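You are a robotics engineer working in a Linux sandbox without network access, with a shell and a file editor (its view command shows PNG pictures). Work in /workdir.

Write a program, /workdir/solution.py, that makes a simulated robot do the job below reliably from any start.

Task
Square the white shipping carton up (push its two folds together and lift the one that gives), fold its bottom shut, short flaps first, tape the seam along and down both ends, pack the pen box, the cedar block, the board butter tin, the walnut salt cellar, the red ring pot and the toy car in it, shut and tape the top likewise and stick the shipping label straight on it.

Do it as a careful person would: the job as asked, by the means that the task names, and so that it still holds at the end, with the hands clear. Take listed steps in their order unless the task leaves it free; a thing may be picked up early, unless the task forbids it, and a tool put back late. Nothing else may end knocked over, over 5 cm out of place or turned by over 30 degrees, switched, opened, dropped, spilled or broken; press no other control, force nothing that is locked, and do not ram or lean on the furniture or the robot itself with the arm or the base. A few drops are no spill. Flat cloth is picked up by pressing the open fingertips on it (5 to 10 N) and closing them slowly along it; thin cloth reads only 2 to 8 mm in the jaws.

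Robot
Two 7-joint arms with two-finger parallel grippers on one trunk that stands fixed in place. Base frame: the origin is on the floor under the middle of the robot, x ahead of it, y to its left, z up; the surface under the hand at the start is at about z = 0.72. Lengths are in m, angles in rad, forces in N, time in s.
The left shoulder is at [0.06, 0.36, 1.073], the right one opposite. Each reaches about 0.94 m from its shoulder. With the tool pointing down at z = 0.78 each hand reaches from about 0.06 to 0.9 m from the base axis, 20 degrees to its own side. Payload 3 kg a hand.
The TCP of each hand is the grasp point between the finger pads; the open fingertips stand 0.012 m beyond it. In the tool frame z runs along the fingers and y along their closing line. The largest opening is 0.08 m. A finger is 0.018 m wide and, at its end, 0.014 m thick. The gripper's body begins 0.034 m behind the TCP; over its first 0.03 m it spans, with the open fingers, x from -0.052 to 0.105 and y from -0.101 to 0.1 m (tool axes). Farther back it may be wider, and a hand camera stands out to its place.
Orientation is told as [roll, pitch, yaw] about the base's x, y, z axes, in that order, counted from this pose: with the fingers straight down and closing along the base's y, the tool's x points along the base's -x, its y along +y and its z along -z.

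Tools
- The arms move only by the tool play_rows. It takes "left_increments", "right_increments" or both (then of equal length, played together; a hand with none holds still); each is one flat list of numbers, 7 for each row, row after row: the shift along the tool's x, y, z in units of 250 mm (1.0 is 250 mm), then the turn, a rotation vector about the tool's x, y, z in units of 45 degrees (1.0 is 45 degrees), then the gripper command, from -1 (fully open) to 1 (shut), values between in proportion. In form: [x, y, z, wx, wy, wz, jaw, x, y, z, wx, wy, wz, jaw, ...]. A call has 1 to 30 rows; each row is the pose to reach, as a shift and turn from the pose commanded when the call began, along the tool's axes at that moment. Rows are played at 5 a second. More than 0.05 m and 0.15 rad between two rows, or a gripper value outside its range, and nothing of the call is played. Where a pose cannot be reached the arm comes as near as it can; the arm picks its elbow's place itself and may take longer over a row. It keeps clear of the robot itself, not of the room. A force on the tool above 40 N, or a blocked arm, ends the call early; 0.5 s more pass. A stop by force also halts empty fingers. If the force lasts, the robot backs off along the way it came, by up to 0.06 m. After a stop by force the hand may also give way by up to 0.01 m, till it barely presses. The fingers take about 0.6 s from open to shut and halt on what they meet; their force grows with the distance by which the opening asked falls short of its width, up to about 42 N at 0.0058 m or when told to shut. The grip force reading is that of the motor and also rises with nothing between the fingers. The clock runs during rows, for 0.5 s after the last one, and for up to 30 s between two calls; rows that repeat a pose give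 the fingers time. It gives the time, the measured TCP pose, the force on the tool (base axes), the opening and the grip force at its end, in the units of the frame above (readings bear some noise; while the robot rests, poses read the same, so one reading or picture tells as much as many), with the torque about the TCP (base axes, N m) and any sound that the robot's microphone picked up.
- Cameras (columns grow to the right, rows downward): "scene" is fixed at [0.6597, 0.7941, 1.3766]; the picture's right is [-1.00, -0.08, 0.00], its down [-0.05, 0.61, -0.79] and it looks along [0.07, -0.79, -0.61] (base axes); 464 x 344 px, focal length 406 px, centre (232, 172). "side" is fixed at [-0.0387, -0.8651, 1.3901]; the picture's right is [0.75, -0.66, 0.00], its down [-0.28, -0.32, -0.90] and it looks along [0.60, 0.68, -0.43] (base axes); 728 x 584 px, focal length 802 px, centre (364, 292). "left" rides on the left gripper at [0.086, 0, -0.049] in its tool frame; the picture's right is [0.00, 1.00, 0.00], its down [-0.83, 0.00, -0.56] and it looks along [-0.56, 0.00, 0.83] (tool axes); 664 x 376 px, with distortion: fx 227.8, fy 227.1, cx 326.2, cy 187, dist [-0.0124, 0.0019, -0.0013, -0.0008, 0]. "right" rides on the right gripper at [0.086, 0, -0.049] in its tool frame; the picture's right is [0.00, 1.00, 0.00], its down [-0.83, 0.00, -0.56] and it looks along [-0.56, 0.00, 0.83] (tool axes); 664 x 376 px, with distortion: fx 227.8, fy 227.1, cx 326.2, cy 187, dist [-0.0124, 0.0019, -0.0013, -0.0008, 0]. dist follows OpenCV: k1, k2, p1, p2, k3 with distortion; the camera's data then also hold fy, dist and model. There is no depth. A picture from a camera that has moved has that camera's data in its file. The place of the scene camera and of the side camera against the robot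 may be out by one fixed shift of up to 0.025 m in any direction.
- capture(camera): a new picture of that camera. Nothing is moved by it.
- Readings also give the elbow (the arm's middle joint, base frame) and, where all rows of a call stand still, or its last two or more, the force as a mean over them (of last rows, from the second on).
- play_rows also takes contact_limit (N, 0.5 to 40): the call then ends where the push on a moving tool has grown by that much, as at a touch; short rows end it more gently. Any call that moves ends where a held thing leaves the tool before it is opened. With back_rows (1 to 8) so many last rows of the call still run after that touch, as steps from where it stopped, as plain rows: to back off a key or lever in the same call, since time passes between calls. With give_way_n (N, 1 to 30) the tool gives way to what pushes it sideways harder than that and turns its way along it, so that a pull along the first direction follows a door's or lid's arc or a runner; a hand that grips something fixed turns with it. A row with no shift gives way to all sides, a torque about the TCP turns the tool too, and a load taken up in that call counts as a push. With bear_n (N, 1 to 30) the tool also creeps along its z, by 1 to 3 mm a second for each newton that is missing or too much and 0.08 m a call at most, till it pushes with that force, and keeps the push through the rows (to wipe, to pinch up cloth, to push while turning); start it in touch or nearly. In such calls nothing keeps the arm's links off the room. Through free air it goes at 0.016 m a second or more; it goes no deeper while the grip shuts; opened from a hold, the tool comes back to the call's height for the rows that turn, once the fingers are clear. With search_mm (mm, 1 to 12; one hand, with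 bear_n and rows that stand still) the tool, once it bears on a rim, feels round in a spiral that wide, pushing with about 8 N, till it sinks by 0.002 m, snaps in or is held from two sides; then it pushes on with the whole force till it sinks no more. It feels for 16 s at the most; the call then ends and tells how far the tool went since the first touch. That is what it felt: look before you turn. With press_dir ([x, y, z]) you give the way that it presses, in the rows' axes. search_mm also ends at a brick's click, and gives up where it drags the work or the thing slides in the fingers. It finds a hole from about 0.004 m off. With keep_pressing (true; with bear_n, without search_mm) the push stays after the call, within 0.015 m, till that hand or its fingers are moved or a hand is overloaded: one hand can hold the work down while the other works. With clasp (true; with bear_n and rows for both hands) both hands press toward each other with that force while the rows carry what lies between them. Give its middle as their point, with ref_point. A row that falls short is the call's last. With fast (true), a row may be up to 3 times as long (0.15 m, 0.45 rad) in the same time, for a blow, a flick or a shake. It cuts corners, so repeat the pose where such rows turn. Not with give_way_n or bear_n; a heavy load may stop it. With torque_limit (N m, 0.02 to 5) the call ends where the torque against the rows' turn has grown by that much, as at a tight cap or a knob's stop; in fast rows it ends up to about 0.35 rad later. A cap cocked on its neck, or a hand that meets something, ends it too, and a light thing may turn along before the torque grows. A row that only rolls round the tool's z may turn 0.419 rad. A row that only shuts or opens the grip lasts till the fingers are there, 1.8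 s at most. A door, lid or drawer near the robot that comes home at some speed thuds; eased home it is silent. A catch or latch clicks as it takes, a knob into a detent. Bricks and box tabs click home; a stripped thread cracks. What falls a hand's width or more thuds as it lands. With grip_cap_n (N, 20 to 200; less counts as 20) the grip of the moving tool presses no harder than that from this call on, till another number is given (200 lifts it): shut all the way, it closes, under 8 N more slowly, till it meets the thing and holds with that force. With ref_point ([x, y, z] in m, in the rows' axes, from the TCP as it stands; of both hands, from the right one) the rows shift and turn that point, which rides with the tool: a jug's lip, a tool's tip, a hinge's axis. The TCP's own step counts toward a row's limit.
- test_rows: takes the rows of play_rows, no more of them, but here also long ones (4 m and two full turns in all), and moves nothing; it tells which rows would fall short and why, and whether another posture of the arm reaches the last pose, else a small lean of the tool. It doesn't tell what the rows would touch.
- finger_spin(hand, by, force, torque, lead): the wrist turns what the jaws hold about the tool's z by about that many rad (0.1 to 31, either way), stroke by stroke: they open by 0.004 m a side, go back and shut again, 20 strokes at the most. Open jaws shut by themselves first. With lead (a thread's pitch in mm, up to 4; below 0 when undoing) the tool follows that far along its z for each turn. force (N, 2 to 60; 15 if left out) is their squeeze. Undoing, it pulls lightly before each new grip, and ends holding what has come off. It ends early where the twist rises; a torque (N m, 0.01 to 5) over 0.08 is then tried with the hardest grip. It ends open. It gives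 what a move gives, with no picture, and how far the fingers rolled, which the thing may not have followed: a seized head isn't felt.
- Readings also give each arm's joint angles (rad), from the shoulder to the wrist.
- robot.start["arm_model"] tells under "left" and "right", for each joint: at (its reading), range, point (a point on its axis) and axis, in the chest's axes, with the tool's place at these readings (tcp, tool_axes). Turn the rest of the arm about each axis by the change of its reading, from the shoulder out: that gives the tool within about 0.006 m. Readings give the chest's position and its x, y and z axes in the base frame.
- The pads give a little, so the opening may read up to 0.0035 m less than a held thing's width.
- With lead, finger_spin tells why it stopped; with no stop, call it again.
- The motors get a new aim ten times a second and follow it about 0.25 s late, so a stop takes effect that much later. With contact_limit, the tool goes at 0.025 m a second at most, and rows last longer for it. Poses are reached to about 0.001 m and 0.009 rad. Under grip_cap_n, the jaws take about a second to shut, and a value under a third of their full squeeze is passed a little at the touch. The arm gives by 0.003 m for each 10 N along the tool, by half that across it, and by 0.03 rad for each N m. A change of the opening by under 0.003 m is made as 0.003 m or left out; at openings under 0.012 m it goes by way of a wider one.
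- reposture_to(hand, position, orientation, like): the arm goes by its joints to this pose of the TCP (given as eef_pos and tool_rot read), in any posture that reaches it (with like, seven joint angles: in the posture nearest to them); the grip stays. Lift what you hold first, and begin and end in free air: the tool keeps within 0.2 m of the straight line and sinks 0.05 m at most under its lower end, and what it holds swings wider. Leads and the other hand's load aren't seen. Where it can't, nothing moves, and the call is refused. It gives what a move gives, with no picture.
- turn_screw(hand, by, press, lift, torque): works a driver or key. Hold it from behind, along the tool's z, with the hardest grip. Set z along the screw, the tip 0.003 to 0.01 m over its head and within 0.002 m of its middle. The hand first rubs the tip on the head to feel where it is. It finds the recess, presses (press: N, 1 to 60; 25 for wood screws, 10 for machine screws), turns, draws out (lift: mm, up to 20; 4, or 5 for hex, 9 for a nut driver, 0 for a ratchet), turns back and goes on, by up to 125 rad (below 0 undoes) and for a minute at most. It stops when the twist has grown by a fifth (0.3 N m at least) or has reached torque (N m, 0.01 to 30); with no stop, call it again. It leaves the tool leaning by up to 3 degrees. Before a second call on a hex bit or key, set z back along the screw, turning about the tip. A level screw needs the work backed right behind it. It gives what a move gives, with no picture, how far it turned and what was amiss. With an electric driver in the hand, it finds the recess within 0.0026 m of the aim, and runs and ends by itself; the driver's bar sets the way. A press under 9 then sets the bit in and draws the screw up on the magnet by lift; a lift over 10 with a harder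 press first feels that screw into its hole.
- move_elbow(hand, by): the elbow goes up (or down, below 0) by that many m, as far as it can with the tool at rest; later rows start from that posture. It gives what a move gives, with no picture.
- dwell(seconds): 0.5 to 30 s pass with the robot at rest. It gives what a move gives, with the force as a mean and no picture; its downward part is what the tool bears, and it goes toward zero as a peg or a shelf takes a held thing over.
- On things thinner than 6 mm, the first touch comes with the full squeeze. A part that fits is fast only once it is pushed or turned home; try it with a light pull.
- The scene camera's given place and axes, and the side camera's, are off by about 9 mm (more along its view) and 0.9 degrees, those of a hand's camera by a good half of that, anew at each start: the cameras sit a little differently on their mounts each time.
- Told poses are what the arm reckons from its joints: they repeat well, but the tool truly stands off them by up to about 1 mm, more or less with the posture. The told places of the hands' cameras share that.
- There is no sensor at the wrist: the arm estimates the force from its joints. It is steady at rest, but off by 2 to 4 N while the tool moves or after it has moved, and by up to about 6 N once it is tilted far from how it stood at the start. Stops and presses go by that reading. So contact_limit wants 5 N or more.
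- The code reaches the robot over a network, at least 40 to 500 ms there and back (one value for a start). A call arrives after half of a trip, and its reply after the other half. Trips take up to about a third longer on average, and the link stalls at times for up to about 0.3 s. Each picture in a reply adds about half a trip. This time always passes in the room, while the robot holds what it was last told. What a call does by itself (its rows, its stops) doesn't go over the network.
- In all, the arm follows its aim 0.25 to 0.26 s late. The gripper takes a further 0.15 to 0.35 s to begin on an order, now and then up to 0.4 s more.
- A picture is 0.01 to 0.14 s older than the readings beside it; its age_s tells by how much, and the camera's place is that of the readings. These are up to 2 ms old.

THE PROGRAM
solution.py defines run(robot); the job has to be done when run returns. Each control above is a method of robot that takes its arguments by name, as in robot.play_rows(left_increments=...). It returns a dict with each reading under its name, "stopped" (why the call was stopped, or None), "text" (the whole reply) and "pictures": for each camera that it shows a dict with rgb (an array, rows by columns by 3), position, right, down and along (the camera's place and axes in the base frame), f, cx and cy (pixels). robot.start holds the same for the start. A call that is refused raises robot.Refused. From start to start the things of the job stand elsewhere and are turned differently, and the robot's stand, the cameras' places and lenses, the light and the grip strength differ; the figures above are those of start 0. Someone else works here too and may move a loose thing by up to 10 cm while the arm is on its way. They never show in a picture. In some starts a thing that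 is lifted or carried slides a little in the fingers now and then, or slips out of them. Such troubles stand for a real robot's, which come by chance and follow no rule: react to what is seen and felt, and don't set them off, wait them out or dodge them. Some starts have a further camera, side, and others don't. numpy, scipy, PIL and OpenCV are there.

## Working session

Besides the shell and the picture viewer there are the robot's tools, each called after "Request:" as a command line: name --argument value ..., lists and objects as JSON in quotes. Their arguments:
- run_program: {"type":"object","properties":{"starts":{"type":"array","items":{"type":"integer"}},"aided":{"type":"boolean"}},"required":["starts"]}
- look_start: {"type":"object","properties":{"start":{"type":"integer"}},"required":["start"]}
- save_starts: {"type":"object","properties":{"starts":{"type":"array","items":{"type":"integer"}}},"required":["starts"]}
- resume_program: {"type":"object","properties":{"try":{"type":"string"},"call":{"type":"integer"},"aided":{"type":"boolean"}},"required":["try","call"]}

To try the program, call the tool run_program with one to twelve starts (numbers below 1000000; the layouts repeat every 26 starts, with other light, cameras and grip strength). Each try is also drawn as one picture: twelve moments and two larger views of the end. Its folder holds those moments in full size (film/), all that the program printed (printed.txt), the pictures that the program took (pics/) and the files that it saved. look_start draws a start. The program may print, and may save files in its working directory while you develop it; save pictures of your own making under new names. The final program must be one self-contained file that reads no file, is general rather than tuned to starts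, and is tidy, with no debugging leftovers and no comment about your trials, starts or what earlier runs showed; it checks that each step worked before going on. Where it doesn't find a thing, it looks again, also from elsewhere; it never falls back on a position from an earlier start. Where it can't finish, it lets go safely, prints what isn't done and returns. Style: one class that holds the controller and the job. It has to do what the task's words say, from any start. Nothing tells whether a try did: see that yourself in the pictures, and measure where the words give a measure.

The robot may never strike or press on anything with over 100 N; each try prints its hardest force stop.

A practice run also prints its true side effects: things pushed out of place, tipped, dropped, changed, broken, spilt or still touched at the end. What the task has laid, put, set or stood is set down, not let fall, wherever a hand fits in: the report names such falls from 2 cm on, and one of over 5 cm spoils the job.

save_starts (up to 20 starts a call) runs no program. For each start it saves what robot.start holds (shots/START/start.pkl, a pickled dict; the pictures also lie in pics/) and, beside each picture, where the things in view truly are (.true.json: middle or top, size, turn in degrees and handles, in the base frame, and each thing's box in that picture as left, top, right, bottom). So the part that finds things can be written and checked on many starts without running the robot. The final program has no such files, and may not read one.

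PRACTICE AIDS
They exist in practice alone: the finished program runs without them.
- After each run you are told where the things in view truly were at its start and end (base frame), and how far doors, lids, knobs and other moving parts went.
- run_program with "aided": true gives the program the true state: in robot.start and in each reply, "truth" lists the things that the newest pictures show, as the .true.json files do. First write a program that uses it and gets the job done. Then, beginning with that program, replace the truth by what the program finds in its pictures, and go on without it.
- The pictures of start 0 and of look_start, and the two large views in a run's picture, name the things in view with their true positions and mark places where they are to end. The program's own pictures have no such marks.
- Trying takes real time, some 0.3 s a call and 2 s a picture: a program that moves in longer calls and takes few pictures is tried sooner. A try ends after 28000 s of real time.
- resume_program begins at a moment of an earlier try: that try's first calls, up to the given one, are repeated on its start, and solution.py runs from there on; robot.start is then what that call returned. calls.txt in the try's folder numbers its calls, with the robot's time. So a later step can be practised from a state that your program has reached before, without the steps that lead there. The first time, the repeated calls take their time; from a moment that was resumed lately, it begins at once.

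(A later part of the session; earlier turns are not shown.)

Request:
run_program --starts '[26,27,28,29,30,31,32,33,34,35]' --aided true

```text
start 26: the program crashed; ended at 298 s after 146 calls; force stops 0; side effects: wj gun was pushed out of place; wj carton back bottom is still touched; wj carton front bottom is still touched; wj gun is still touched; picture: runs/067_start26/film.png
truly, at the start (base frame, m): white shipping carton middle [0.688, -0.039, 0.722], turned -82.0 degrees; pen box middle [0.887, 0.225, 0.747], turned -89.0 degrees; white shipping carton inside top [0.644, -0.045, 0.808], turned -82.0 degrees; cedar block middle [0.72, 0.181, 0.746], turned -93.0 degrees; board butter tin middle [0.805, 0.273, 0.748], turned -90.0 degrees; walnut salt cellar middle [0.805, 0.179, 0.753], turned -90.0 degrees; red ring pot middle [0.72, 0.275, 0.752], turned -90.0 degrees; toy car middle [0.645, 0.225, 0.752], turned -86.0 degrees; shipping label middle [0.928, -0.304, 0.795], turned -91.0 degrees; white shipping carton back bottom flap middle [0.619, -0.22, 0.732], turned to 0.0 degrees (shut 90.0, open 0.0); white shipping carton back wall middle [0.712, -0.207, 0.732], turned to 178.0 degrees (shut 90.0, open 0.0); white shipping carton right bottom flap middle [0.628, -0.255, 0.725], turned to -0.0 degrees (shut 90.0, open 0.0); white shipping carton right wall middle [0.717, -0.242, 0.725], turned to 2.0 degrees (shut 90.0, open 0.0); white shipping carton back top flap middle [0.805, -0.194, 0.732], turned to 0.0 degrees (shut 90.0, open 0.0); white shipping carton right top flap middle [0.806, -0.229, 0.725], turned to -0.0 degrees (shut 90.0, open 0.0); white shipping carton front bottom flap middle [0.595, -0.052, 0.722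], turned to 0.0 degrees (shut 90.0, open 0.0)
truly, at the end (base frame, m): white shipping carton middle [0.657, -0.169, 0.856], turned -11.0 degrees; pen box middle [0.887, 0.225, 0.747], turned -89.0 degrees; white shipping carton inside top [0.674, -0.084, 0.901], turned -11.0 degrees; cedar block middle [0.72, 0.181, 0.746], turned -93.0 degrees; board butter tin middle [0.805, 0.273, 0.748], turned -90.0 degrees; walnut salt cellar middle [0.805, 0.179, 0.753], turned -90.0 degrees; red ring pot middle [0.72, 0.275, 0.752], turned -90.0 degrees; toy car middle [0.645, 0.225, 0.752], turned -86.0 degrees; shipping label middle [0.928, -0.304, 0.795], turned -91.0 degrees; white shipping carton left bottom flap middle [0.597, -0.069, 0.903], turned to 90.0 degrees (shut 90.0, open 0.0); red tape gun middle [0.746, -0.468, 0.769], turned 3.0 degrees; white shipping carton left wall middle [0.554, -0.06, 0.856], turned to 89.8 degrees (shut 90.0, open 0.0); white shipping carton front bottom flap middle [0.665, -0.126, 0.907], turned to 90.3 degrees (shut 90.0, open 0.0); white shipping carton back bottom flap middle [0.682, -0.041, 0.907], turned to 90.3 degrees (shut 90.0, open 0.0); white shipping carton back wall middle [0.69, 0.002, 0.856], turned to 90.2 degrees (shut 90.0, open 0.0); white shipping carton right bottom flap middle [0.751, -0.098, 0.903], turned to 90.0 degrees (shut 90.0, open 0.0)
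truly, parts that move: white shipping carton back bottom flap turns from 90 (shut) to 0 (open) degrees: 0 at the start, -0.8 to 90.3 on the way, 90.3 at the end; white shipping carton back wall turns from 90 (shut) to 0 (open) degrees: 178 at the start, 45 to 178 on the way, 90.2 at the end; white shipping carton right bottom flap turns from 90 (shut) to 0 (open) degrees: -0 at the start, -0 to 123.1 on the way, 90 at the end; white shipping carton right wall turns from 90 (shut) to 0 (open) degrees: 2 at the start, 2 to 135 on the way, 89.6 at the end; white shipping carton back top flap turns from 90 (shut) to 0 (open) degrees: 0 at the start, 0 to 0.4 on the way, 0.4 at the end; white shipping carton right top flap turns from 90 (shut) to 0 (open) degrees: -0 at the start, -0 to -0 on the way, -0 at the end; white shipping carton front bottom flap turns from 90 (shut) to 0 (open) degrees: 0 at the start, -1.8 to 90.3 on the way, 90.3 at the end; white shipping carton left wall turns from 90 (shut) to 0 (open) degrees: 2 at the start, 2 to 91.2 on the way, 89.8 at the end
While trying to tape the bottom: matmul: Input operand 1 does not have enough dimensions (has 0, gufunc core with signature (n?,k),(k,m?)->(n?,m?) requires 1)
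While trying to tape the bottom: matmul: Input operand 1 does not have enough dimensions (has 0, gufunc core with signature (n?,k),(k,m?)->(n?,m?) requires 1)
While trying to tape the bottom: matmul: Input operand 1 does not have enough dimensions (has 0, gufunc core with signature (n?,k),(k,m?)->(n?,m?) requires 1)
While trying to tape the bottom: matmul: Input operand 1 does not have enough dimensions (has 0, gufunc core with signature (n?,k),(k,m?)->(n?,m?) requires 1)
While trying to tape the bottom: matmul: Input operand 1 does not have enough dimensions (has 0, gufunc core with signature (n?,k),(k,m?)->(n?,m?) requires 1)
While trying to tape the bottom: matmul: Input operand 1 does not have enough dimensions (has 0, gufunc core with signature (n?,k),(k,m?)->(n?,m?) requires 1)
-- 8 tape the bottom: 5 tries, call 145
Traceback (most recent call last):
  File "solution.py", line 1526, in run
    if not ONLY: job.run()
                 ~~~~~~~^^
  File "solution.py", line 1399, in run
    self.let_go() if steps else self.park(*HANDS)
    ~~~~~~~~~~~^^
  File "solution.py", line 336, in let_go
    self.unload()
    ~~~~~~~~~~~^^
  File "solution.py", line 997, in lay_gun_down
    if self.put_down("right", self.gun_rest, clearance):
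       ~~~~~~~~~~~~~^^^^^^^^^^^^^^^^^^^^^^^^^^^^^^^^^^^
  File "solution.py", line 323, in put_down
    held = self.grip(hand, 0) > 0.008
           ~~~~~~~~~^^^^^^^^^
  File "solution.py", line 286, in grip
    self.play({hand: [(self.aimed[hand], opening)] * 2}, **options)
    ~~~~~~~~~^^^^^^^^^^^^^^^^^^^^^^^^^^^^^^^^^^^^^^^^^^^^^^^^^^^^^^
  File "solution.py", line 1441, in play
    r = (np.linalg.inv(self.on_deck([0, 0, 0])) @ self.aimed[h] @ self.roller)[:3, 3]
         ~~~~~~~~~~~~~~~~~~~~~~~~~~~~~~~~~~~~~~~~~~~~~~~~~~~~~~~^~~~~~~~~~~~~
ValueError: matmul: Input operand 1 does not have enough dimensions (has 0, gufunc core with signature (n?,k),(k,m?)->(n?,m?) requires 1)

start 27: the program crashed; ended at 325 s after 146 calls; force stops 1, the hardest at 40 N; side effects: wj gun was pushed out of place; wj carton back bottom is still touched; wj carton front bottom is still touched; wj gun is still touched; picture: runs/067_start27/film.png
truly, at the start (base frame, m): white shipping carton middle [0.728, -0.021, 0.722], turned -104.0 degrees; pen box middle [0.925, 0.225, 0.747], turned -89.0 degrees; white shipping carton inside top [0.685, -0.01, 0.808], turned -104.0 degrees; cedar block middle [0.758, 0.182, 0.746], turned -93.0 degrees; board butter tin middle [0.843, 0.273, 0.748], turned -90.0 degrees; walnut salt cellar middle [0.843, 0.179, 0.753], turned -90.0 degrees; red ring pot middle [0.758, 0.276, 0.752], turned -90.0 degrees; toy car middle [0.683, 0.227, 0.752], turned -86.0 degrees; shipping label middle [0.926, -0.286, 0.795], turned -102.0 degrees; white shipping carton back bottom flap middle [0.596, -0.162, 0.732], turned to 0.0 degrees (shut 90.0, open 0.0); white shipping carton right bottom flap middle [0.591, -0.197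, 0.725], turned to -0.0 degrees (shut 90.0, open 0.0); white shipping carton back wall middle [0.687, -0.185, 0.732], turned to 178.0 degrees (shut 90.0, open 0.0); white shipping carton front bottom flap middle [0.637, 0.002, 0.722], turned to 0.0 degrees (shut 90.0, open 0.0); white shipping carton left bottom flap middle [0.65, 0.036, 0.729], turned to 0.0 degrees (shut 90.0, open 0.0); white shipping carton back top flap middle [0.778, -0.208, 0.732], turned to 0.0 degrees (shut 90.0, open 0.0); white shipping carton left wall middle [0.737, 0.013, 0.729], turned to 2.0 degrees (shut 90.0, open 0.0)
truly, at the end (base frame, m): white shipping carton middle [0.658, -0.166, 0.856], turned -11.0 degrees; pen box middle [0.925, 0.225, 0.747], turned -89.0 degrees; white shipping carton inside top [0.675, -0.081, 0.901], turned -11.0 degrees; cedar block middle [0.758, 0.182, 0.746], turned -93.0 degrees; board butter tin middle [0.843, 0.273, 0.748], turned -90.0 degrees; walnut salt cellar middle [0.843, 0.179, 0.753], turned -90.0 degrees; red ring pot middle [0.758, 0.276, 0.752], turned -90.0 degrees; toy car middle [0.683, 0.227, 0.752], turned -86.0 degrees; shipping label middle [0.926, -0.286, 0.795], turned -102.0 degrees; white shipping carton left bottom flap middle [0.598, -0.066, 0.903], turned to 90.0 degrees (shut 90.0, open 0.0); red tape gun middle [0.756, -0.481, 0.768], turned -7.0 degrees; white shipping carton left wall middle [0.556, -0.057, 0.856], turned to 89.8 degrees (shut 90.0, open 0.0); white shipping carton front bottom flap middle [0.667, -0.124, 0.907], turned to 90.3 degrees (shut 90.0, open 0.0); white shipping carton back bottom flap middle [0.684, -0.038, 0.907], turned to 90.3 degrees (shut 90.0, open 0.0); white shipping carton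 back wall middle [0.692, 0.004, 0.856], turned to 90.1 degrees (shut 90.0, open 0.0); white shipping carton right bottom flap middle [0.752, -0.097, 0.903], turned to 90.0 degrees (shut 90.0, open 0.0)
truly, parts that move: white shipping carton back bottom flap turns from 90 (shut) to 0 (open) degrees: 0 at the start, -0.7 to 90.3 on the way, 90.3 at the end; white shipping carton right bottom flap turns from 90 (shut) to 0 (open) degrees: -0 at the start, -0 to 123.4 on the way, 90 at the end; white shipping carton back wall turns from 90 (shut) to 0 (open) degrees: 178 at the start, 45 to 178 on the way, 90.1 at the end; white shipping carton front bottom flap turns from 90 (shut) to 0 (open) degrees: 0 at the start, -0.3 to 90.3 on the way, 90.3 at the end; white shipping carton left bottom flap turns from 90 (shut) to 0 (open) degrees: 0 at the start, -0.2 to 122.3 on the way, 90 at the end; white shipping carton back top flap turns from 90 (shut) to 0 (open) degrees: 0 at the start, 0 to 0.3 on the way, 0.3 at the end; white shipping carton left wall turns from 90 (shut) to 0 (open) degrees: 2 at the start, 2 to 90.2 on the way, 89.8 at the end; white shipping carton right wall turns from 90 (shut) to 0 (open) degrees: 2 at the start, 2 to 135 on the way, 89.7 at the end
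quare the carton up: stopped in row 2 (right hand): the force on the tool passed its limit at 40 N (the readings are from after the stop); the commanded pose is now the measured one
While trying to tape the bottom: matmul: Input operand 1 does not have enough dimensions (has 0, gufunc core with signature (n?,k),(k,m?)->(n?,m?) requires 1)
While trying to tape the bottom: matmul: Input operand 1 does not have enough dimensions (has 0, gufunc core with signature (n?,k),(k,m?)->(n?,m?) requires 1)
While trying to tape the bottom: matmul: Input operand 1 does not have enough dimensions (has 0, gufunc core with signature (n?,k),(k,m?)->(n?,m?) requires 1)
While trying to tape the bottom: matmul: Input operand 1 does not have enough dimensions (has 0, gufunc core with signature (n?,k),(k,m?)->(n?,m?) requires 1)
While trying to tape the bottom: matmul: Input operand 1 does not have enough dimensions (has 0, gufunc core with signature (n?,k),(k,m?)->(n?,m?) requires 1)
While trying to tape the bottom: matmul: Input operand 1 does not have enough dimensions (has 0, gufunc core with signature (n?,k),(k,m?)->(n?,m?) requires 1)
-- 8 tape the bottom: 5 tries, call 145
Traceback (most recent call last):
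  File "solution.py", line 1526, in run
    if not ONLY: job.run()
                 ~~~~~~~^^
  File "solution.py", line 1399, in run
    self.let_go() if steps else self.park(*HANDS)
    ~~~~~~~~~~~^^
  File "solution.py", line 336, in let_go
    self.unload()
    ~~~~~~~~~~~^^
  File "solution.py", line 997, in lay_gun_down
    if self.put_down("right", self.gun_rest, clearance):
       ~~~~~~~~~~~~~^^^^^^^^^^^^^^^^^^^^^^^^^^^^^^^^^^^
  File "solution.py", line 323, in put_down
    held = self.grip(hand, 0) > 0.008
           ~~~~~~~~~^^^^^^^^^
  File "solution.py", line 286, in grip
    self.play({hand: [(self.aimed[hand], opening)] * 2}, **options)
    ~~~~~~~~~^^^^^^^^^^^^^^^^^^^^^^^^^^^^^^^^^^^^^^^^^^^^^^^^^^^^^^
  File "solution.py", line 1441, in play
    r = (np.linalg.inv(self.on_deck([0, 0, 0])) @ self.aimed[h] @ self.roller)[:3, 3]
         ~~~~~~~~~~~~~~~~~~~~~~~~~~~~~~~~~~~~~~~~~~~~~~~~~~~~~~~^~~~~~~~~~~~~
ValueError: matmul: Input operand 1 does not have enough dimensions (has 0, gufunc core with signature (n?,k),(k,m?)->(n?,m?) requires 1)

start 28: the program crashed; ended at 288 s after 146 calls; force stops 0; side effects: wj gun was pushed out of place; wj carton back bottom is still touched; wj carton front bottom is still touched; wj gun is still touched; picture: runs/067_start28/film.png
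truly, at the start (base frame, m): white shipping carton middle [0.719, -0.033, 0.722], turned -90.0 degrees; pen box middle [0.887, 0.225, 0.747], turned -89.0 degrees; white shipping carton inside top [0.674, -0.033, 0.808], turned -90.0 degrees; cedar block middle [0.72, 0.181, 0.746], turned -93.0 degrees; board butter tin middle [0.805, 0.273, 0.748], turned -90.0 degrees; walnut salt cellar middle [0.805, 0.179, 0.753], turned -90.0 degrees; red ring pot middle [0.72, 0.275, 0.752], turned -90.0 degrees; toy car middle [0.645, 0.225, 0.752], turned -86.0 degrees; shipping label middle [0.941, -0.307, 0.795], turned -88.0 degrees; white shipping carton back bottom flap middle [0.625, -0.203, 0.732], turned to 0.0 degrees (shut 90.0, open 0.0); white shipping carton right bottom flap middle [0.629, -0.238, 0.725], turned to -0.0 degrees (shut 90.0, open 0.0); white shipping carton back wall middle [0.719, -0.202, 0.732], turned to 178.0 degrees (shut 90.0, open 0.0); white shipping carton right wall middle [0.719, -0.238, 0.725], turned to 2.0 degrees (shut 90.0, open 0.0); white shipping carton front bottom flap middle [0.625, -0.033, 0.722], turned to 0.0 degrees (shut 90.0, open 0.0); white shipping carton left bottom flap middle [0.629, 0.002, 0.729], turned to 0.0 degrees (shut 90.0, open 0.0); white shipping carton left wall middle [0.719, 0.003, 0.729], turned to 2.0 degrees (shut 90.0, open 0.0)
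truly, at the end (base frame, m): white shipping carton middle [0.655, -0.167, 0.856], turned -11.0 degrees; pen box middle [0.887, 0.225, 0.747], turned -89.0 degrees; white shipping carton inside top [0.673, -0.082, 0.901], turned -11.0 degrees; cedar block middle [0.72, 0.181, 0.746], turned -93.0 degrees; board butter tin middle [0.805, 0.273, 0.748], turned -90.0 degrees; walnut salt cellar middle [0.805, 0.179, 0.753], turned -90.0 degrees; red ring pot middle [0.72, 0.275, 0.752], turned -90.0 degrees; toy car middle [0.645, 0.225, 0.752], turned -86.0 degrees; shipping label middle [0.941, -0.307, 0.795], turned -88.0 degrees; white shipping carton left bottom flap middle [0.596, -0.066, 0.903], turned to 90.0 degrees (shut 90.0, open 0.0); red tape gun middle [0.83, -0.472, 0.768], turned 10.0 degrees; white shipping carton left wall middle [0.553, -0.058, 0.856], turned to 89.9 degrees (shut 90.0, open 0.0); white shipping carton front bottom flap middle [0.664, -0.125, 0.907], turned to 90.3 degrees (shut 90.0, open 0.0); white shipping carton back bottom flap middle [0.681, -0.039, 0.907], turned to 90.3 degrees (shut 90.0, open 0.0); white shipping carton back wall middle [0.69, 0.003, 0.856], turned to 90.1 degrees (shut 90.0, open 0.0); white shipping carton right bottom flap middle [0.75, -0.097, 0.903], turned to 90.0 degrees (shut 90.0, open 0.0)
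truly, parts that move: white shipping carton back bottom flap turns from 90 (shut) to 0 (open) degrees: 0 at the start, -1.4 to 90.3 on the way, 90.3 at the end; white shipping carton right bottom flap turns from 90 (shut) to 0 (open) degrees: -0 at the start, -0 to 123.6 on the way, 90 at the end; white shipping carton back wall turns from 90 (shut) to 0 (open) degrees: 178 at the start, 45 to 178 on the way, 90.1 at the end; white shipping carton right wall turns from 90 (shut) to 0 (open) degrees: 2 at the start, 2 to 135 on the way, 89.9 at the end; white shipping carton front bottom flap turns from 90 (shut) to 0 (open) degrees: 0 at the start, -0.7 to 90.3 on the way, 90.3 at the end; white shipping carton left bottom flap turns from 90 (shut) to 0 (open) degrees: 0 at the start, -0.2 to 123.6 on the way, 90 at the end; white shipping carton left wall turns from 90 (shut) to 0 (open) degrees: 2 at the start, 2 to 91.2 on the way, 89.9 at the end; white shipping carton right top flap turns from 90 (shut) to 0 (open) degrees: -0 at the start, -0 to -0 on the way, -0 at the end
While trying to tape the bottom: matmul: Input operand 1 does not have enough dimensions (has 0, gufunc core with signature (n?,k),(k,m?)->(n?,m?) requires 1)
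While trying to tape the bottom: matmul: Input operand 1 does not have enough dimensions (has 0, gufunc core with signature (n?,k),(k,m?)->(n?,m?) requires 1)
While trying to tape the bottom: matmul: Input operand 1 does not have enough dimensions (has 0, gufunc core with signature (n?,k),(k,m?)->(n?,m?) requires 1)
While trying to tape the bottom: matmul: Input operand 1 does not have enough dimensions (has 0, gufunc core with signature (n?,k),(k,m?)->(n?,m?) requires 1)
While trying to tape the bottom: matmul: Input operand 1 does not have enough dimensions (has 0, gufunc core with signature (n?,k),(k,m?)->(n?,m?) requires 1)
While trying to tape the bottom: matmul: Input operand 1 does not have enough dimensions (has 0, gufunc core with signature (n?,k),(k,m?)->(n?,m?) requires 1)
-- 8 tape the bottom: 5 tries, call 145
Traceback (most recent call last):
  File "solution.py", line 1526, in run
    if not ONLY: job.run()
                 ~~~~~~~^^
  File "solution.py", line 1399, in run
    self.let_go() if steps else self.park(*HANDS)
    ~~~~~~~~~~~^^
  File "solution.py", line 336, in let_go
    self.unload()
    ~~~~~~~~~~~^^
  File "solution.py", line 997, in lay_gun_down
    if self.put_down("right", self.gun_rest, clearance):
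       ~~~~~~~~~~~~~^^^^^^^^^^^^^^^^^^^^^^^^^^^^^^^^^^^
  File "solution.py", line 323, in put_down
    held = self.grip(hand, 0) > 0.008
           ~~~~~~~~~^^^^^^^^^
  File "solution.py", line 286, in grip
    self.play({hand: [(self.aimed[hand], opening)] * 2}, **options)
    ~~~~~~~~~^^^^^^^^^^^^^^^^^^^^^^^^^^^^^^^^^^^^^^^^^^^^^^^^^^^^^^
  File "solution.py", line 1441, in play
    r = (np.linalg.inv(self.on_deck([0, 0, 0])) @ self.aimed[h] @ self.roller)[:3, 3]
         ~~~~~~~~~~~~~~~~~~~~~~~~~~~~~~~~~~~~~~~~~~~~~~~~~~~~~~~^~~~~~~~~~~~~
ValueError: matmul: Input operand 1 does not have enough dimensions (has 0, gufunc core with signature (n?,k),(k,m?)->(n?,m?) requires 1)

start 29: the program crashed; ended at 291 s after 146 calls; force stops 0; side effects: wj gun was pushed out of place; wj carton back bottom is still touched; wj carton front bottom is still touched; wj gun is still touched; picture: runs/067_start29/film.png
truly, at the start (base frame, m): white shipping carton middle [0.686, -0.066, 0.722], turned -79.0 degrees; pen box middle [0.908, 0.206, 0.747], turned -97.0 degrees; white shipping carton inside top [0.642, -0.074, 0.808], turned -79.0 degrees; cedar block middle [0.736, 0.185, 0.746], turned -101.0 degrees; board butter tin middle [0.833, 0.265, 0.748], turned -98.0 degrees; walnut salt cellar middle [0.82, 0.172, 0.753], turned -98.0 degrees; red ring pot middle [0.749, 0.278, 0.752], turned -98.0 degrees; toy car middle [0.668, 0.239, 0.752], turned -94.0 degrees; shipping label middle [0.952, -0.303, 0.795], turned -85.0 degrees; white shipping carton front bottom flap middle [0.594, -0.083, 0.722], turned to 0.0 degrees (shut 90.0, open 0.0); white shipping carton left bottom flap middle [0.591, -0.048, 0.729], turned to 0.0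 degrees (shut 90.0, open 0.0); white shipping carton back bottom flap middle [0.625, -0.25, 0.732], turned to 0.0 degrees (shut 90.0, open 0.0); white shipping carton left wall middle [0.68, -0.031, 0.729], turned to 2.0 degrees (shut 90.0, open 0.0); white shipping carton right bottom flap middle [0.635, -0.284, 0.725], turned to -0.0 degrees (shut 90.0, open 0.0); white shipping carton back wall middle [0.717, -0.233, 0.732], turned to 178.0 degrees (shut 90.0, open 0.0); white shipping carton right wall middle [0.724, -0.267, 0.725], turned to 2.0 degrees (shut 90.0, open 0.0)
truly, at the end (base frame, m): white shipping carton middle [0.655, -0.168, 0.856], turned -11.0 degrees; pen box middle [0.908, 0.206, 0.747], turned -97.0 degrees; white shipping carton inside top [0.673, -0.083, 0.901], turned -11.0 degrees; cedar block middle [0.736, 0.185, 0.746], turned -101.0 degrees; board butter tin middle [0.833, 0.265, 0.748], turned -98.0 degrees; walnut salt cellar middle [0.82, 0.172, 0.753], turned -98.0 degrees; red ring pot middle [0.749, 0.278, 0.752], turned -98.0 degrees; toy car middle [0.668, 0.239, 0.752], turned -94.0 degrees; shipping label middle [0.952, -0.303, 0.795], turned -85.0 degrees; white shipping carton left bottom flap middle [0.596, -0.067, 0.903], turned to 90.0 degrees (shut 90.0, open 0.0); red tape gun middle [0.753, -0.466, 0.768], turned 5.0 degrees; white shipping carton left wall middle [0.553, -0.058, 0.856], turned to 89.8 degrees (shut 90.0, open 0.0); white shipping carton front bottom flap middle [0.664, -0.125, 0.907], turned to 90.3 degrees (shut 90.0, open 0.0); white shipping carton back bottom flap middle [0.681, -0.04, 0.907], turned to 90.3 degrees (shut 90.0, open 0.0); white shipping carton back wall middle [0.69,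 0.003, 0.856], turned to 90.2 degrees (shut 90.0, open 0.0); white shipping carton right bottom flap middle [0.75, -0.098, 0.903], turned to 90.0 degrees (shut 90.0, open 0.0)
truly, parts that move: white shipping carton front bottom flap turns from 90 (shut) to 0 (open) degrees: 0 at the start, -0.5 to 90.3 on the way, 90.3 at the end; white shipping carton left bottom flap turns from 90 (shut) to 0 (open) degrees: 0 at the start, 0 to 123.6 on the way, 90 at the end; white shipping carton back bottom flap turns from 90 (shut) to 0 (open) degrees: 0 at the start, -0.7 to 90.3 on the way, 90.3 at the end; white shipping carton left wall turns from 90 (shut) to 0 (open) degrees: 2 at the start, 2 to 91.5 on the way, 89.8 at the end; white shipping carton right bottom flap turns from 90 (shut) to 0 (open) degrees: -0 at the start, -0 to 125 on the way, 90 at the end; white shipping carton back wall turns from 90 (shut) to 0 (open) degrees: 178 at the start, 45 to 178 on the way, 90.2 at the end; white shipping carton right wall turns from 90 (shut) to 0 (open) degrees: 2 at the start, 2 to 135 on the way, 89.7 at the end; white shipping carton left top flap turns from 90 (shut) to 0 (open) degrees: 0 at the start, 0 to 0 on the way, 0 at the end
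While trying to tape the bottom: matmul: Input operand 1 does not have enough dimensions (has 0, gufunc core with signature (n?,k),(k,m?)->(n?,m?) requires 1)
While trying to tape the bottom: matmul: Input operand 1 does not have enough dimensions (has 0, gufunc core with signature (n?,k),(k,m?)->(n?,m?) requires 1)
While trying to tape the bottom: matmul: Input operand 1 does not have enough dimensions (has 0, gufunc core with signature (n?,k),(k,m?)->(n?,m?) requires 1)
While trying to tape the bottom: matmul: Input operand 1 does not have enough dimensions (has 0, gufunc core with signature (n?,k),(k,m?)->(n?,m?) requires 1)
While trying to tape the bottom: matmul: Input operand 1 does not have enough dimensions (has 0, gufunc core with signature (n?,k),(k,m?)->(n?,m?) requires 1)
While trying to tape the bottom: matmul: Input operand 1 does not have enough dimensions (has 0, gufunc core with signature (n?,k),(k,m?)->(n?,m?) requires 1)
-- 8 tape the bottom: 5 tries, call 145
Traceback (most recent call last):
  File "solution.py", line 1526, in run
    if not ONLY: job.run()
                 ~~~~~~~^^
  File "solution.py", line 1399, in run
    self.let_go() if steps else self.park(*HANDS)
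    ~~~~~~~~~~~^^
  File "solution.py", line 336, in let_go
    self.unload()
    ~~~~~~~~~~~^^
  File "solution.py", line 997, in lay_gun_down
    if self.put_down("right", self.gun_rest, clearance):
       ~~~~~~~~~~~~~^^^^^^^^^^^^^^^^^^^^^^^^^^^^^^^^^^^
  File "solution.py", line 323, in put_down
    held = self.grip(hand, 0) > 0.008
           ~~~~~~~~~^^^^^^^^^
  File "solution.py", line 286, in grip
    self.play({hand: [(self.aimed[hand], opening)] * 2}, **options)
    ~~~~~~~~~^^^^^^^^^^^^^^^^^^^^^^^^^^^^^^^^^^^^^^^^^^^^^^^^^^^^^^
  File "solution.py", line 1441, in play
    r = (np.linalg.inv(self.on_deck([0, 0, 0])) @ self.aimed[h] @ self.roller)[:3, 3]
         ~~~~~~~~~~~~~~~~~~~~~~~~~~~~~~~~~~~~~~~~~~~~~~~~~~~~~~~^~~~~~~~~~~~~
ValueError: matmul: Input operand 1 does not have enough dimensions (has 0, gufunc core with signature (n?,k),(k,m?)->(n?,m?) requires 1)

start 30: the program crashed; ended at 298 s after 146 calls; force stops 0; side effects: wj gun was pushed out of place; wj carton back bottom is still touched; wj carton front bottom is still touched; wj gun is still touched; picture: runs/067_start30/film.png
truly, at the start (base frame, m): white shipping carton middle [0.721, -0.053, 0.722], turned -92.0 degrees; pen box middle [0.887, 0.225, 0.747], turned -89.0 degrees; white shipping carton inside top [0.677, -0.051, 0.808], turned -92.0 degrees; cedar block middle [0.72, 0.181, 0.746], turned -93.0 degrees; board butter tin middle [0.805, 0.273, 0.748], turned -90.0 degrees; walnut salt cellar middle [0.805, 0.179, 0.753], turned -90.0 degrees; red ring pot middle [0.72, 0.275, 0.752], turned -90.0 degrees; toy car middle [0.645, 0.225, 0.752], turned -86.0 degrees; shipping label middle [0.951, -0.301, 0.795], turned -86.0 degrees; white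 shipping carton back bottom flap middle [0.621, -0.218, 0.732], turned to 0.0 degrees (shut 90.0, open 0.0); white shipping carton right bottom flap middle [0.623, -0.254, 0.725], turned to -0.0 degrees (shut 90.0, open 0.0); white shipping carton front bottom flap middle [0.628, -0.049, 0.722], turned to 0.0 degrees (shut 90.0, open 0.0); white shipping carton back wall middle [0.714, -0.222, 0.732], turned to 178.0 degrees (shut 90.0, open 0.0); white shipping carton left bottom flap middle [0.633, -0.014, 0.729], turned to 0.0 degrees (shut 90.0, open 0.0); white shipping carton right wall middle [0.713, -0.258, 0.725], turned to 2.0 degrees (shut 90.0, open 0.0); white shipping carton left wall middle [0.723, -0.018, 0.729], turned to 2.0 degrees (shut 90.0, open 0.0)
truly, at the end (base frame, m): white shipping carton middle [0.655, -0.166, 0.856], turned -11.0 degrees; pen box middle [0.887, 0.225, 0.747], turned -89.0 degrees; white shipping carton inside top [0.672, -0.081, 0.901], turned -11.0 degrees; cedar block middle [0.72, 0.181, 0.746], turned -93.0 degrees; board butter tin middle [0.805, 0.273, 0.748], turned -90.0 degrees; walnut salt cellar middle [0.805, 0.179, 0.753], turned -90.0 degrees; red ring pot middle [0.72, 0.275, 0.752], turned -90.0 degrees; toy car middle [0.645, 0.225, 0.752], turned -86.0 degrees; shipping label middle [0.951, -0.301, 0.795], turned -86.0 degrees; white shipping carton left bottom flap middle [0.595, -0.066, 0.903], turned to 90.0 degrees (shut 90.0, open 0.0); red tape gun middle [0.806, -0.476, 0.768], turned -9.0 degrees; white shipping carton left wall middle [0.553, -0.057, 0.856], turned to 89.8 degrees (shut 90.0, open 0.0); white shipping carton front bottom flap middle [0.663, -0.124, 0.907], turned to 90.3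 degrees (shut 90.0, open 0.0); white shipping carton back bottom flap middle [0.681, -0.038, 0.907], turned to 90.3 degrees (shut 90.0, open 0.0); white shipping carton back wall middle [0.689, 0.004, 0.856], turned to 90.2 degrees (shut 90.0, open 0.0); white shipping carton right bottom flap middle [0.749, -0.097, 0.903], turned to 90.0 degrees (shut 90.0, open 0.0)
truly, parts that move: white shipping carton back bottom flap turns from 90 (shut) to 0 (open) degrees: 0 at the start, -1.1 to 90.3 on the way, 90.3 at the end; white shipping carton right bottom flap turns from 90 (shut) to 0 (open) degrees: -0 at the start, -0 to 123.8 on the way, 90 at the end; white shipping carton front bottom flap turns from 90 (shut) to 0 (open) degrees: 0 at the start, -1 to 90.3 on the way, 90.3 at the end; white shipping carton back wall turns from 90 (shut) to 0 (open) degrees: 178 at the start, 45 to 178 on the way, 90.2 at the end; white shipping carton left bottom flap turns from 90 (shut) to 0 (open) degrees: 0 at the start, -0.2 to 123.4 on the way, 90 at the end; white shipping carton right wall turns from 90 (shut) to 0 (open) degrees: 2 at the start, 2 to 135 on the way, 89.6 at the end; white shipping carton left wall turns from 90 (shut) to 0 (open) degrees: 2 at the start, 2 to 90.7 on the way, 89.8 at the end; white shipping carton right top flap turns from 90 (shut) to 0 (open) degrees: -0 at the start, -0 to -0 on the way, -0 at the end
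While trying to tape the bottom: matmul: Input operand 1 does not have enough dimensions (has 0, gufunc core with signature (n?,k),(k,m?)->(n?,m?) requires 1)
While trying to tape the bottom: matmul: Input operand 1 does not have enough dimensions (has 0, gufunc core with signature (n?,k),(k,m?)->(n?,m?) requires 1)
While trying to tape the bottom: matmul: Input operand 1 does not have enough dimensions (has 0, gufunc core with signature (n?,k),(k,m?)->(n?,m?) requires 1)
While trying to tape the bottom: matmul: Input operand 1 does not have enough dimensions (has 0, gufunc core with signature (n?,k),(k,m?)->(n?,m?) requires 1)
While trying to tape the bottom: matmul: Input operand 1 does not have enough dimensions (has 0, gufunc core with signature (n?,k),(k,m?)->(n?,m?) requires 1)
While trying to tape the bottom: matmul: Input operand 1 does not have enough dimensions (has 0, gufunc core with signature (n?,k),(k,m?)->(n?,m?) requires 1)
-- 8 tape the bottom: 5 tries, call 145
Traceback (most recent call last):
  File "solution.py", line 1526, in run
    if not ONLY: job.run()
                 ~~~~~~~^^
  File "solution.py", line 1399, in run
    self.let_go() if steps else self.park(*HANDS)
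    ~~~~~~~~~~~^^
  File "solution.py", line 336, in let_go
    self.unload()
    ~~~~~~~~~~~^^
  File "solution.py", line 997, in lay_gun_down
    if self.put_down("right", self.gun_rest, clearance):
       ~~~~~~~~~~~~~^^^^^^^^^^^^^^^^^^^^^^^^^^^^^^^^^^^
  File "solution.py", line 323, in put_down
    held = self.grip(hand, 0) > 0.008
           ~~~~~~~~~^^^^^^^^^
  File "solution.py", line 286, in grip
    self.play({hand: [(self.aimed[hand], opening)] * 2}, **options)
    ~~~~~~~~~^^^^^^^^^^^^^^^^^^^^^^^^^^^^^^^^^^^^^^^^^^^^^^^^^^^^^^
  File "solution.py", line 1441, in play
    r = (np.linalg.inv(self.on_deck([0, 0, 0])) @ self.aimed[h] @ self.roller)[:3, 3]
         ~~~~~~~~~~~~~~~~~~~~~~~~~~~~~~~~~~~~~~~~~~~~~~~~~~~~~~~^~~~~~~~~~~~~
ValueError: matmul: Input operand 1 does not have enough dimensions (has 0, gufunc core with signature (n?,k),(k,m?)->(n?,m?) requires 1)

start 31: the program crashed; ended at 274 s after 146 calls; force stops 0; side effects: wj gun was pushed out of place; wj carton back bottom is still touched; wj carton front bottom is still touched; wj gun is still touched; picture: runs/067_start31/film.png
truly, at the start (base frame, m): white shipping carton middle [0.683, -0.055, 0.722], turned -77.0 degrees; pen box middle [0.929, 0.218, 0.747], turned -93.0 degrees; white shipping carton inside top [0.639, -0.066, 0.808], turned -77.0 degrees; cedar block middle [0.759, 0.184, 0.746], turned -97.0 degrees; board butter tin middle [0.85, 0.271, 0.748], turned -94.0 degrees; walnut salt cellar middle [0.844, 0.177, 0.753], turned -94.0 degrees; red ring pot middle [0.765, 0.278, 0.752], turned -94.0 degrees; toy car middle [0.687, 0.233, 0.752], turned -90.0 degrees; shipping label middle [0.933, -0.254, 0.795], turned -111.0 degrees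; white shipping carton front bottom flap middle [0.591, -0.077, 0.722], turned to 0.0 degrees (shut 90.0, open 0.0); white shipping carton left bottom flap middle [0.587, -0.042, 0.729], turned to 0.0 degrees (shut 90.0, open 0.0); white shipping carton back bottom flap middle [0.63, -0.242, 0.732], turned to 0.0 degrees (shut 90.0, open 0.0); white shipping carton right bottom flap middle [0.641, -0.275, 0.725], turned to -0.0 degrees (shut 90.0, open 0.0); white shipping carton left wall middle [0.675, -0.021, 0.729], turned to 2.0 degrees (shut 90.0, open 0.0); white shipping carton back wall middle [0.721, -0.221, 0.732], turned to 178.0 degrees (shut 90.0, open 0.0); white shipping carton right wall middle [0.729, -0.255, 0.725], turned to 2.0 degrees (shut 90.0, open 0.0)
truly, at the end (base frame, m): white shipping carton middle [0.659, -0.168, 0.856], turned -12.0 degrees; pen box middle [0.929, 0.218, 0.747], turned -93.0 degrees; white shipping carton inside top [0.676, -0.083, 0.901], turned -12.0 degrees; cedar block middle [0.759, 0.184, 0.746], turned -97.0 degrees; board butter tin middle [0.85, 0.271, 0.748], turned -94.0 degrees; walnut salt cellar middle [0.844, 0.177, 0.753], turned -94.0 degrees; red ring pot middle [0.765, 0.278, 0.752], turned -94.0 degrees; toy car middle [0.687, 0.233, 0.752], turned -90.0 degrees; shipping label middle [0.933, -0.254, 0.795], turned -111.0 degrees; white shipping carton left bottom flap middle [0.6, -0.067, 0.903], turned to 90.0 degrees (shut 90.0, open 0.0); red tape gun middle [0.776, -0.461, 0.769], turned 6.0 degrees; white shipping carton left wall middle [0.557, -0.058, 0.856], turned to 89.9 degrees (shut 90.0, open 0.0); white shipping carton front bottom flap middle [0.668, -0.126, 0.907], turned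 to 90.2 degrees (shut 90.0, open 0.0); white shipping carton back bottom flap middle [0.685, -0.04, 0.907], turned to 90.3 degrees (shut 90.0, open 0.0); white shipping carton back wall middle [0.694, 0.002, 0.856], turned to 90.1 degrees (shut 90.0, open 0.0); white shipping carton right bottom flap middle [0.754, -0.099, 0.903], turned to 90.0 degrees (shut 90.0, open 0.0)
truly, parts that move: white shipping carton front bottom flap turns from 90 (shut) to 0 (open) degrees: 0 at the start, -1.4 to 90.3 on the way, 90.2 at the end; white shipping carton left bottom flap turns from 90 (shut) to 0 (open) degrees: 0 at the start, -0.1 to 123.4 on the way, 90 at the end; white shipping carton back bottom flap turns from 90 (shut) to 0 (open) degrees: 0 at the start, -0.7 to 90.3 on the way, 90.3 at the end; white shipping carton right bottom flap turns from 90 (shut) to 0 (open) degrees: -0 at the start, -0 to 124 on the way, 90 at the end; white shipping carton left wall turns from 90 (shut) to 0 (open) degrees: 2 at the start, 2 to 92 on the way, 89.9 at the end; white shipping carton back wall turns from 90 (shut) to 0 (open) degrees: 178 at the start, 45 to 178 on the way, 90.1 at the end; white shipping carton right wall turns from 90 (shut) to 0 (open) degrees: 2 at the start, 2 to 135 on the way, 89.7 at the end; white shipping carton left top flap turns from 90 (shut) to 0 (open) degrees: 0 at the start, 0 to 0 on the way, -0 at the end
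While trying to tape the bottom: matmul: Input operand 1 does not have enough dimensions (has 0, gufunc core with signature (n?,k),(k,m?)->(n?,m?) requires 1)
While trying to tape the bottom: matmul: Input operand 1 does not have enough dimensions (has 0, gufunc core with signature (n?,k),(k,m?)->(n?,m?) requires 1)
While trying to tape the bottom: matmul: Input operand 1 does not have enough dimensions (has 0, gufunc core with signature (n?,k),(k,m?)->(n?,m?) requires 1)
While trying to tape the bottom: matmul: Input operand 1 does not have enough dimensions (has 0, gufunc core with signature (n?,k),(k,m?)->(n?,m?) requires 1)
While trying to tape the bottom: matmul: Input operand 1 does not have enough dimensions (has 0, gufunc core with signature (n?,k),(k,m?)->(n?,m?) requires 1)
While trying to tape the bottom: matmul: Input operand 1 does not have enough dimensions (has 0, gufunc core with signature (n?,k),(k,m?)->(n?,m?) requires 1)
-- 8 tape the bottom: 5 tries, call 145
Traceback (most recent call last):
  File "solution.py", line 1526, in run
    if not ONLY: job.run()
                 ~~~~~~~^^
  File "solution.py", line 1399, in run
    self.let_go() if steps else self.park(*HANDS)
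    ~~~~~~~~~~~^^
  File "solution.py", line 336, in let_go
    self.unload()
    ~~~~~~~~~~~^^
  File "solution.py", line 997, in lay_gun_down
    if self.put_down("right", self.gun_rest, clearance):
       ~~~~~~~~~~~~~^^^^^^^^^^^^^^^^^^^^^^^^^^^^^^^^^^^
  File "solution.py", line 323, in put_down
    held = self.grip(hand, 0) > 0.008
           ~~~~~~~~~^^^^^^^^^
  File "solution.py", line 286, in grip
    self.play({hand: [(self.aimed[hand], opening)] * 2}, **options)
    ~~~~~~~~~^^^^^^^^^^^^^^^^^^^^^^^^^^^^^^^^^^^^^^^^^^^^^^^^^^^^^^
  File "solution.py", line 1441, in play
    r = (np.linalg.inv(self.on_deck([0, 0, 0])) @ self.aimed[h] @ self.roller)[:3, 3]
         ~~~~~~~~~~~~~~~~~~~~~~~~~~~~~~~~~~~~~~~~~~~~~~~~~~~~~~~^~~~~~~~~~~~~
ValueError: matmul: Input operand 1 does not have enough dimensions (has 0, gufunc core with signature (n?,k),(k,m?)->(n?,m?) requires 1)

start 32: the program crashed; ended at 305 s after 146 calls; force stops 0; side effects: wj carton back bottom is still touched; wj carton front bottom is still touched; wj gun is still touched; picture: runs/067_start32/film.png
truly, at the start (base frame, m): white shipping carton middle [0.724, -0.068, 0.722], turned -90.0 degrees; pen box middle [0.86, 0.211, 0.747], turned -94.0 degrees; white shipping carton inside top [0.679, -0.068, 0.808], turned -90.0 degrees; cedar block middle [0.69, 0.183, 0.746], turned -98.0 degrees; board butter tin middle [0.783, 0.266, 0.748], turned -95.0 degrees; walnut salt cellar middle [0.774, 0.173, 0.753], turned -95.0 degrees; red ring pot middle [0.699, 0.276, 0.752], turned -95.0 degrees; toy car middle [0.619, 0.234, 0.752], turned -91.0 degrees; shipping label middle [0.927, -0.315, 0.795], turned -89.0 degrees; white shipping carton back bottom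 flap middle [0.629, -0.238, 0.732], turned to 0.0 degrees (shut 90.0, open 0.0); white shipping carton right bottom flap middle [0.633, -0.273, 0.725], turned to -0.0 degrees (shut 90.0, open 0.0); white shipping carton back wall middle [0.723, -0.238, 0.732], turned to 178.0 degrees (shut 90.0, open 0.0); white shipping carton front bottom flap middle [0.63, -0.068, 0.722], turned to 0.0 degrees (shut 90.0, open 0.0); white shipping carton right wall middle [0.723, -0.273, 0.725], turned to 2.0 degrees (shut 90.0, open 0.0); white shipping carton left bottom flap middle [0.634, -0.033, 0.729], turned to 0.0 degrees (shut 90.0, open 0.0); order board middle [0.739, 0.222, 0.727], turned -95.0 degrees
truly, at the end (base frame, m): white shipping carton middle [0.656, -0.165, 0.856], turned -11.0 degrees; pen box middle [0.86, 0.211, 0.747], turned -94.0 degrees; white shipping carton inside top [0.672, -0.08, 0.901], turned -11.0 degrees; cedar block middle [0.69, 0.183, 0.746], turned -98.0 degrees; board butter tin middle [0.783, 0.266, 0.748], turned -95.0 degrees; walnut salt cellar middle [0.774, 0.173, 0.753], turned -95.0 degrees; red ring pot middle [0.699, 0.276, 0.752], turned -95.0 degrees; toy car middle [0.619, 0.234, 0.752], turned -91.0 degrees; shipping label middle [0.927, -0.315, 0.795], turned -89.0 degrees; white shipping carton left bottom flap middle [0.595, -0.065, 0.903], turned to 90.0 degrees (shut 90.0, open 0.0); red tape gun middle [0.789, -0.455, 0.769], turned -1.0 degrees; white shipping carton left wall middle [0.553, -0.057, 0.856], turned to 89.8 degrees (shut 90.0, open 0.0); white shipping carton front bottom flap middle [0.664, -0.123, 0.907], turned to 90.3 degrees (shut 90.0, open 0.0); white shipping carton back bottom flap middle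 [0.681, -0.037, 0.907], turned to 90.3 degrees (shut 90.0, open 0.0); white shipping carton back wall middle [0.689, 0.006, 0.856], turned to 90.2 degrees (shut 90.0, open 0.0); white shipping carton right bottom flap middle [0.75, -0.094, 0.903], turned to 90.0 degrees (shut 90.0, open 0.0)
truly, parts that move: white shipping carton back bottom flap turns from 90 (shut) to 0 (open) degrees: 0 at the start, -0.2 to 90.3 on the way, 90.3 at the end; white shipping carton right bottom flap turns from 90 (shut) to 0 (open) degrees: -0 at the start, -0 to 124 on the way, 90 at the end; white shipping carton back wall turns from 90 (shut) to 0 (open) degrees: 178 at the start, 45 to 178 on the way, 90.2 at the end; white shipping carton front bottom flap turns from 90 (shut) to 0 (open) degrees: 0 at the start, -0.3 to 90.3 on the way, 90.3 at the end; white shipping carton right wall turns from 90 (shut) to 0 (open) degrees: 2 at the start, 2 to 135 on the way, 89.7 at the end; white shipping carton left bottom flap turns from 90 (shut) to 0 (open) degrees: 0 at the start, -0.3 to 121.7 on the way, 90 at the end; white shipping carton left wall turns from 90 (shut) to 0 (open) degrees: 2 at the start, 2 to 90.7 on the way, 89.8 at the end; white shipping carton right top flap turns from 90 (shut) to 0 (open) degrees: -0 at the start, -0 to -0 on the way, 0 at the end
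While trying to tape the bottom: matmul: Input operand 1 does not have enough dimensions (has 0, gufunc core with signature (n?,k),(k,m?)->(n?,m?) requires 1)
While trying to tape the bottom: matmul: Input operand 1 does not have enough dimensions (has 0, gufunc core with signature (n?,k),(k,m?)->(n?,m?) requires 1)
While trying to tape the bottom: matmul: Input operand 1 does not have enough dimensions (has 0, gufunc core with signature (n?,k),(k,m?)->(n?,m?) requires 1)
While trying to tape the bottom: matmul: Input operand 1 does not have enough dimensions (has 0, gufunc core with signature (n?,k),(k,m?)->(n?,m?) requires 1)
While trying to tape the bottom: matmul: Input operand 1 does not have enough dimensions (has 0, gufunc core with signature (n?,k),(k,m?)->(n?,m?) requires 1)
While trying to tape the bottom: matmul: Input operand 1 does not have enough dimensions (has 0, gufunc core with signature (n?,k),(k,m?)->(n?,m?) requires 1)
-- 8 tape the bottom: 5 tries, call 145
Traceback (most recent call last):
  File "solution.py", line 1526, in run
    if not ONLY: job.run()
                 ~~~~~~~^^
  File "solution.py", line 1399, in run
    self.let_go() if steps else self.park(*HANDS)
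    ~~~~~~~~~~~^^
  File "solution.py", line 336, in let_go
    self.unload()
    ~~~~~~~~~~~^^
  File "solution.py", line 997, in lay_gun_down
    if self.put_down("right", self.gun_rest, clearance):
       ~~~~~~~~~~~~~^^^^^^^^^^^^^^^^^^^^^^^^^^^^^^^^^^^
  File "solution.py", line 323, in put_down
    held = self.grip(hand, 0) > 0.008
           ~~~~~~~~~^^^^^^^^^
  File "solution.py", line 286, in grip
    self.play({hand: [(self.aimed[hand], opening)] * 2}, **options)
    ~~~~~~~~~^^^^^^^^^^^^^^^^^^^^^^^^^^^^^^^^^^^^^^^^^^^^^^^^^^^^^^
  File "solution.py", line 1441, in play
    r = (np.linalg.inv(self.on_deck([0, 0, 0])) @ self.aimed[h] @ self.roller)[:3, 3]
         ~~~~~~~~~~~~~~~~~~~~~~~~~~~~~~~~~~~~~~~~~~~~~~~~~~~~~~~^~~~~~~~~~~~~
ValueError: matmul: Input operand 1 does not have enough dimensions (has 0, gufunc core with signature (n?,k),(k,m?)->(n?,m?) requires 1)

start 33: the program crashed; ended at 262 s after 146 calls; force stops 0; side effects: wj carton back bottom is still touched; wj carton front bottom is still touched; wj gun is still touched; picture: runs/067_start33/film.png
truly, at the start (base frame, m): white shipping carton middle [0.69, -0.063, 0.722], turned -90.0 degrees; pen box middle [0.887, 0.225, 0.747], turned -89.0 degrees; white shipping carton inside top [0.645, -0.063, 0.808], turned -90.0 degrees; cedar block middle [0.72, 0.181, 0.746], turned -93.0 degrees; board butter tin middle [0.805, 0.273, 0.748], turned -90.0 degrees; walnut salt cellar middle [0.805, 0.179, 0.753], turned -90.0 degrees; red ring pot middle [0.72, 0.275, 0.752], turned -90.0 degrees; toy car middle [0.645, 0.225, 0.752], turned -86.0 degrees; shipping label middle [0.949, -0.261, 0.795], turned -87.0 degrees; white shipping carton back bottom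 flap middle [0.595, -0.232, 0.732], turned to 0.0 degrees (shut 90.0, open 0.0); white shipping carton front bottom flap middle [0.596, -0.062, 0.722], turned to 0.0 degrees (shut 90.0, open 0.0); white shipping carton back wall middle [0.689, -0.233, 0.732], turned to 178.0 degrees (shut 90.0, open 0.0); white shipping carton left bottom flap middle [0.6, -0.027, 0.729], turned to 0.0 degrees (shut 90.0, open 0.0); order board middle [0.765, 0.225, 0.727], turned -90.0 degrees; white shipping carton left wall middle [0.69, -0.028, 0.729], turned to 2.0 degrees (shut 90.0, open 0.0); white shipping carton back top flap middle [0.783, -0.233, 0.732], turned to 0.0 degrees (shut 90.0, open 0.0)
truly, at the end (base frame, m): white shipping carton middle [0.659, -0.166, 0.856], turned -11.0 degrees; pen box middle [0.887, 0.225, 0.747], turned -89.0 degrees; white shipping carton inside top [0.676, -0.081, 0.901], turned -11.0 degrees; cedar block middle [0.72, 0.181, 0.746], turned -93.0 degrees; board butter tin middle [0.805, 0.273, 0.748], turned -90.0 degrees; walnut salt cellar middle [0.805, 0.179, 0.753], turned -90.0 degrees; red ring pot middle [0.72, 0.275, 0.752], turned -90.0 degrees; toy car middle [0.645, 0.225, 0.752], turned -86.0 degrees; shipping label middle [0.949, -0.261, 0.795], turned -87.0 degrees; white shipping carton left bottom flap middle [0.599, -0.065, 0.903], turned to 90.0 degrees (shut 90.0, open 0.0); red tape gun middle [0.739, -0.456, 0.769], turned -1.0 degrees; white shipping carton left wall middle [0.557, -0.057, 0.856], turned to 89.8 degrees (shut 90.0, open 0.0); white shipping carton front bottom flap middle [0.667, -0.124, 0.907], turned to 90.3 degrees (shut 90.0, open 0.0); white shipping carton back bottom flap middle [0.685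, -0.038, 0.907], turned to 90.3 degrees (shut 90.0, open 0.0); white shipping carton back wall middle [0.693, 0.004, 0.856], turned to 90.2 degrees (shut 90.0, open 0.0); white shipping carton right bottom flap middle [0.753, -0.096, 0.903], turned to 90.0 degrees (shut 90.0, open 0.0)
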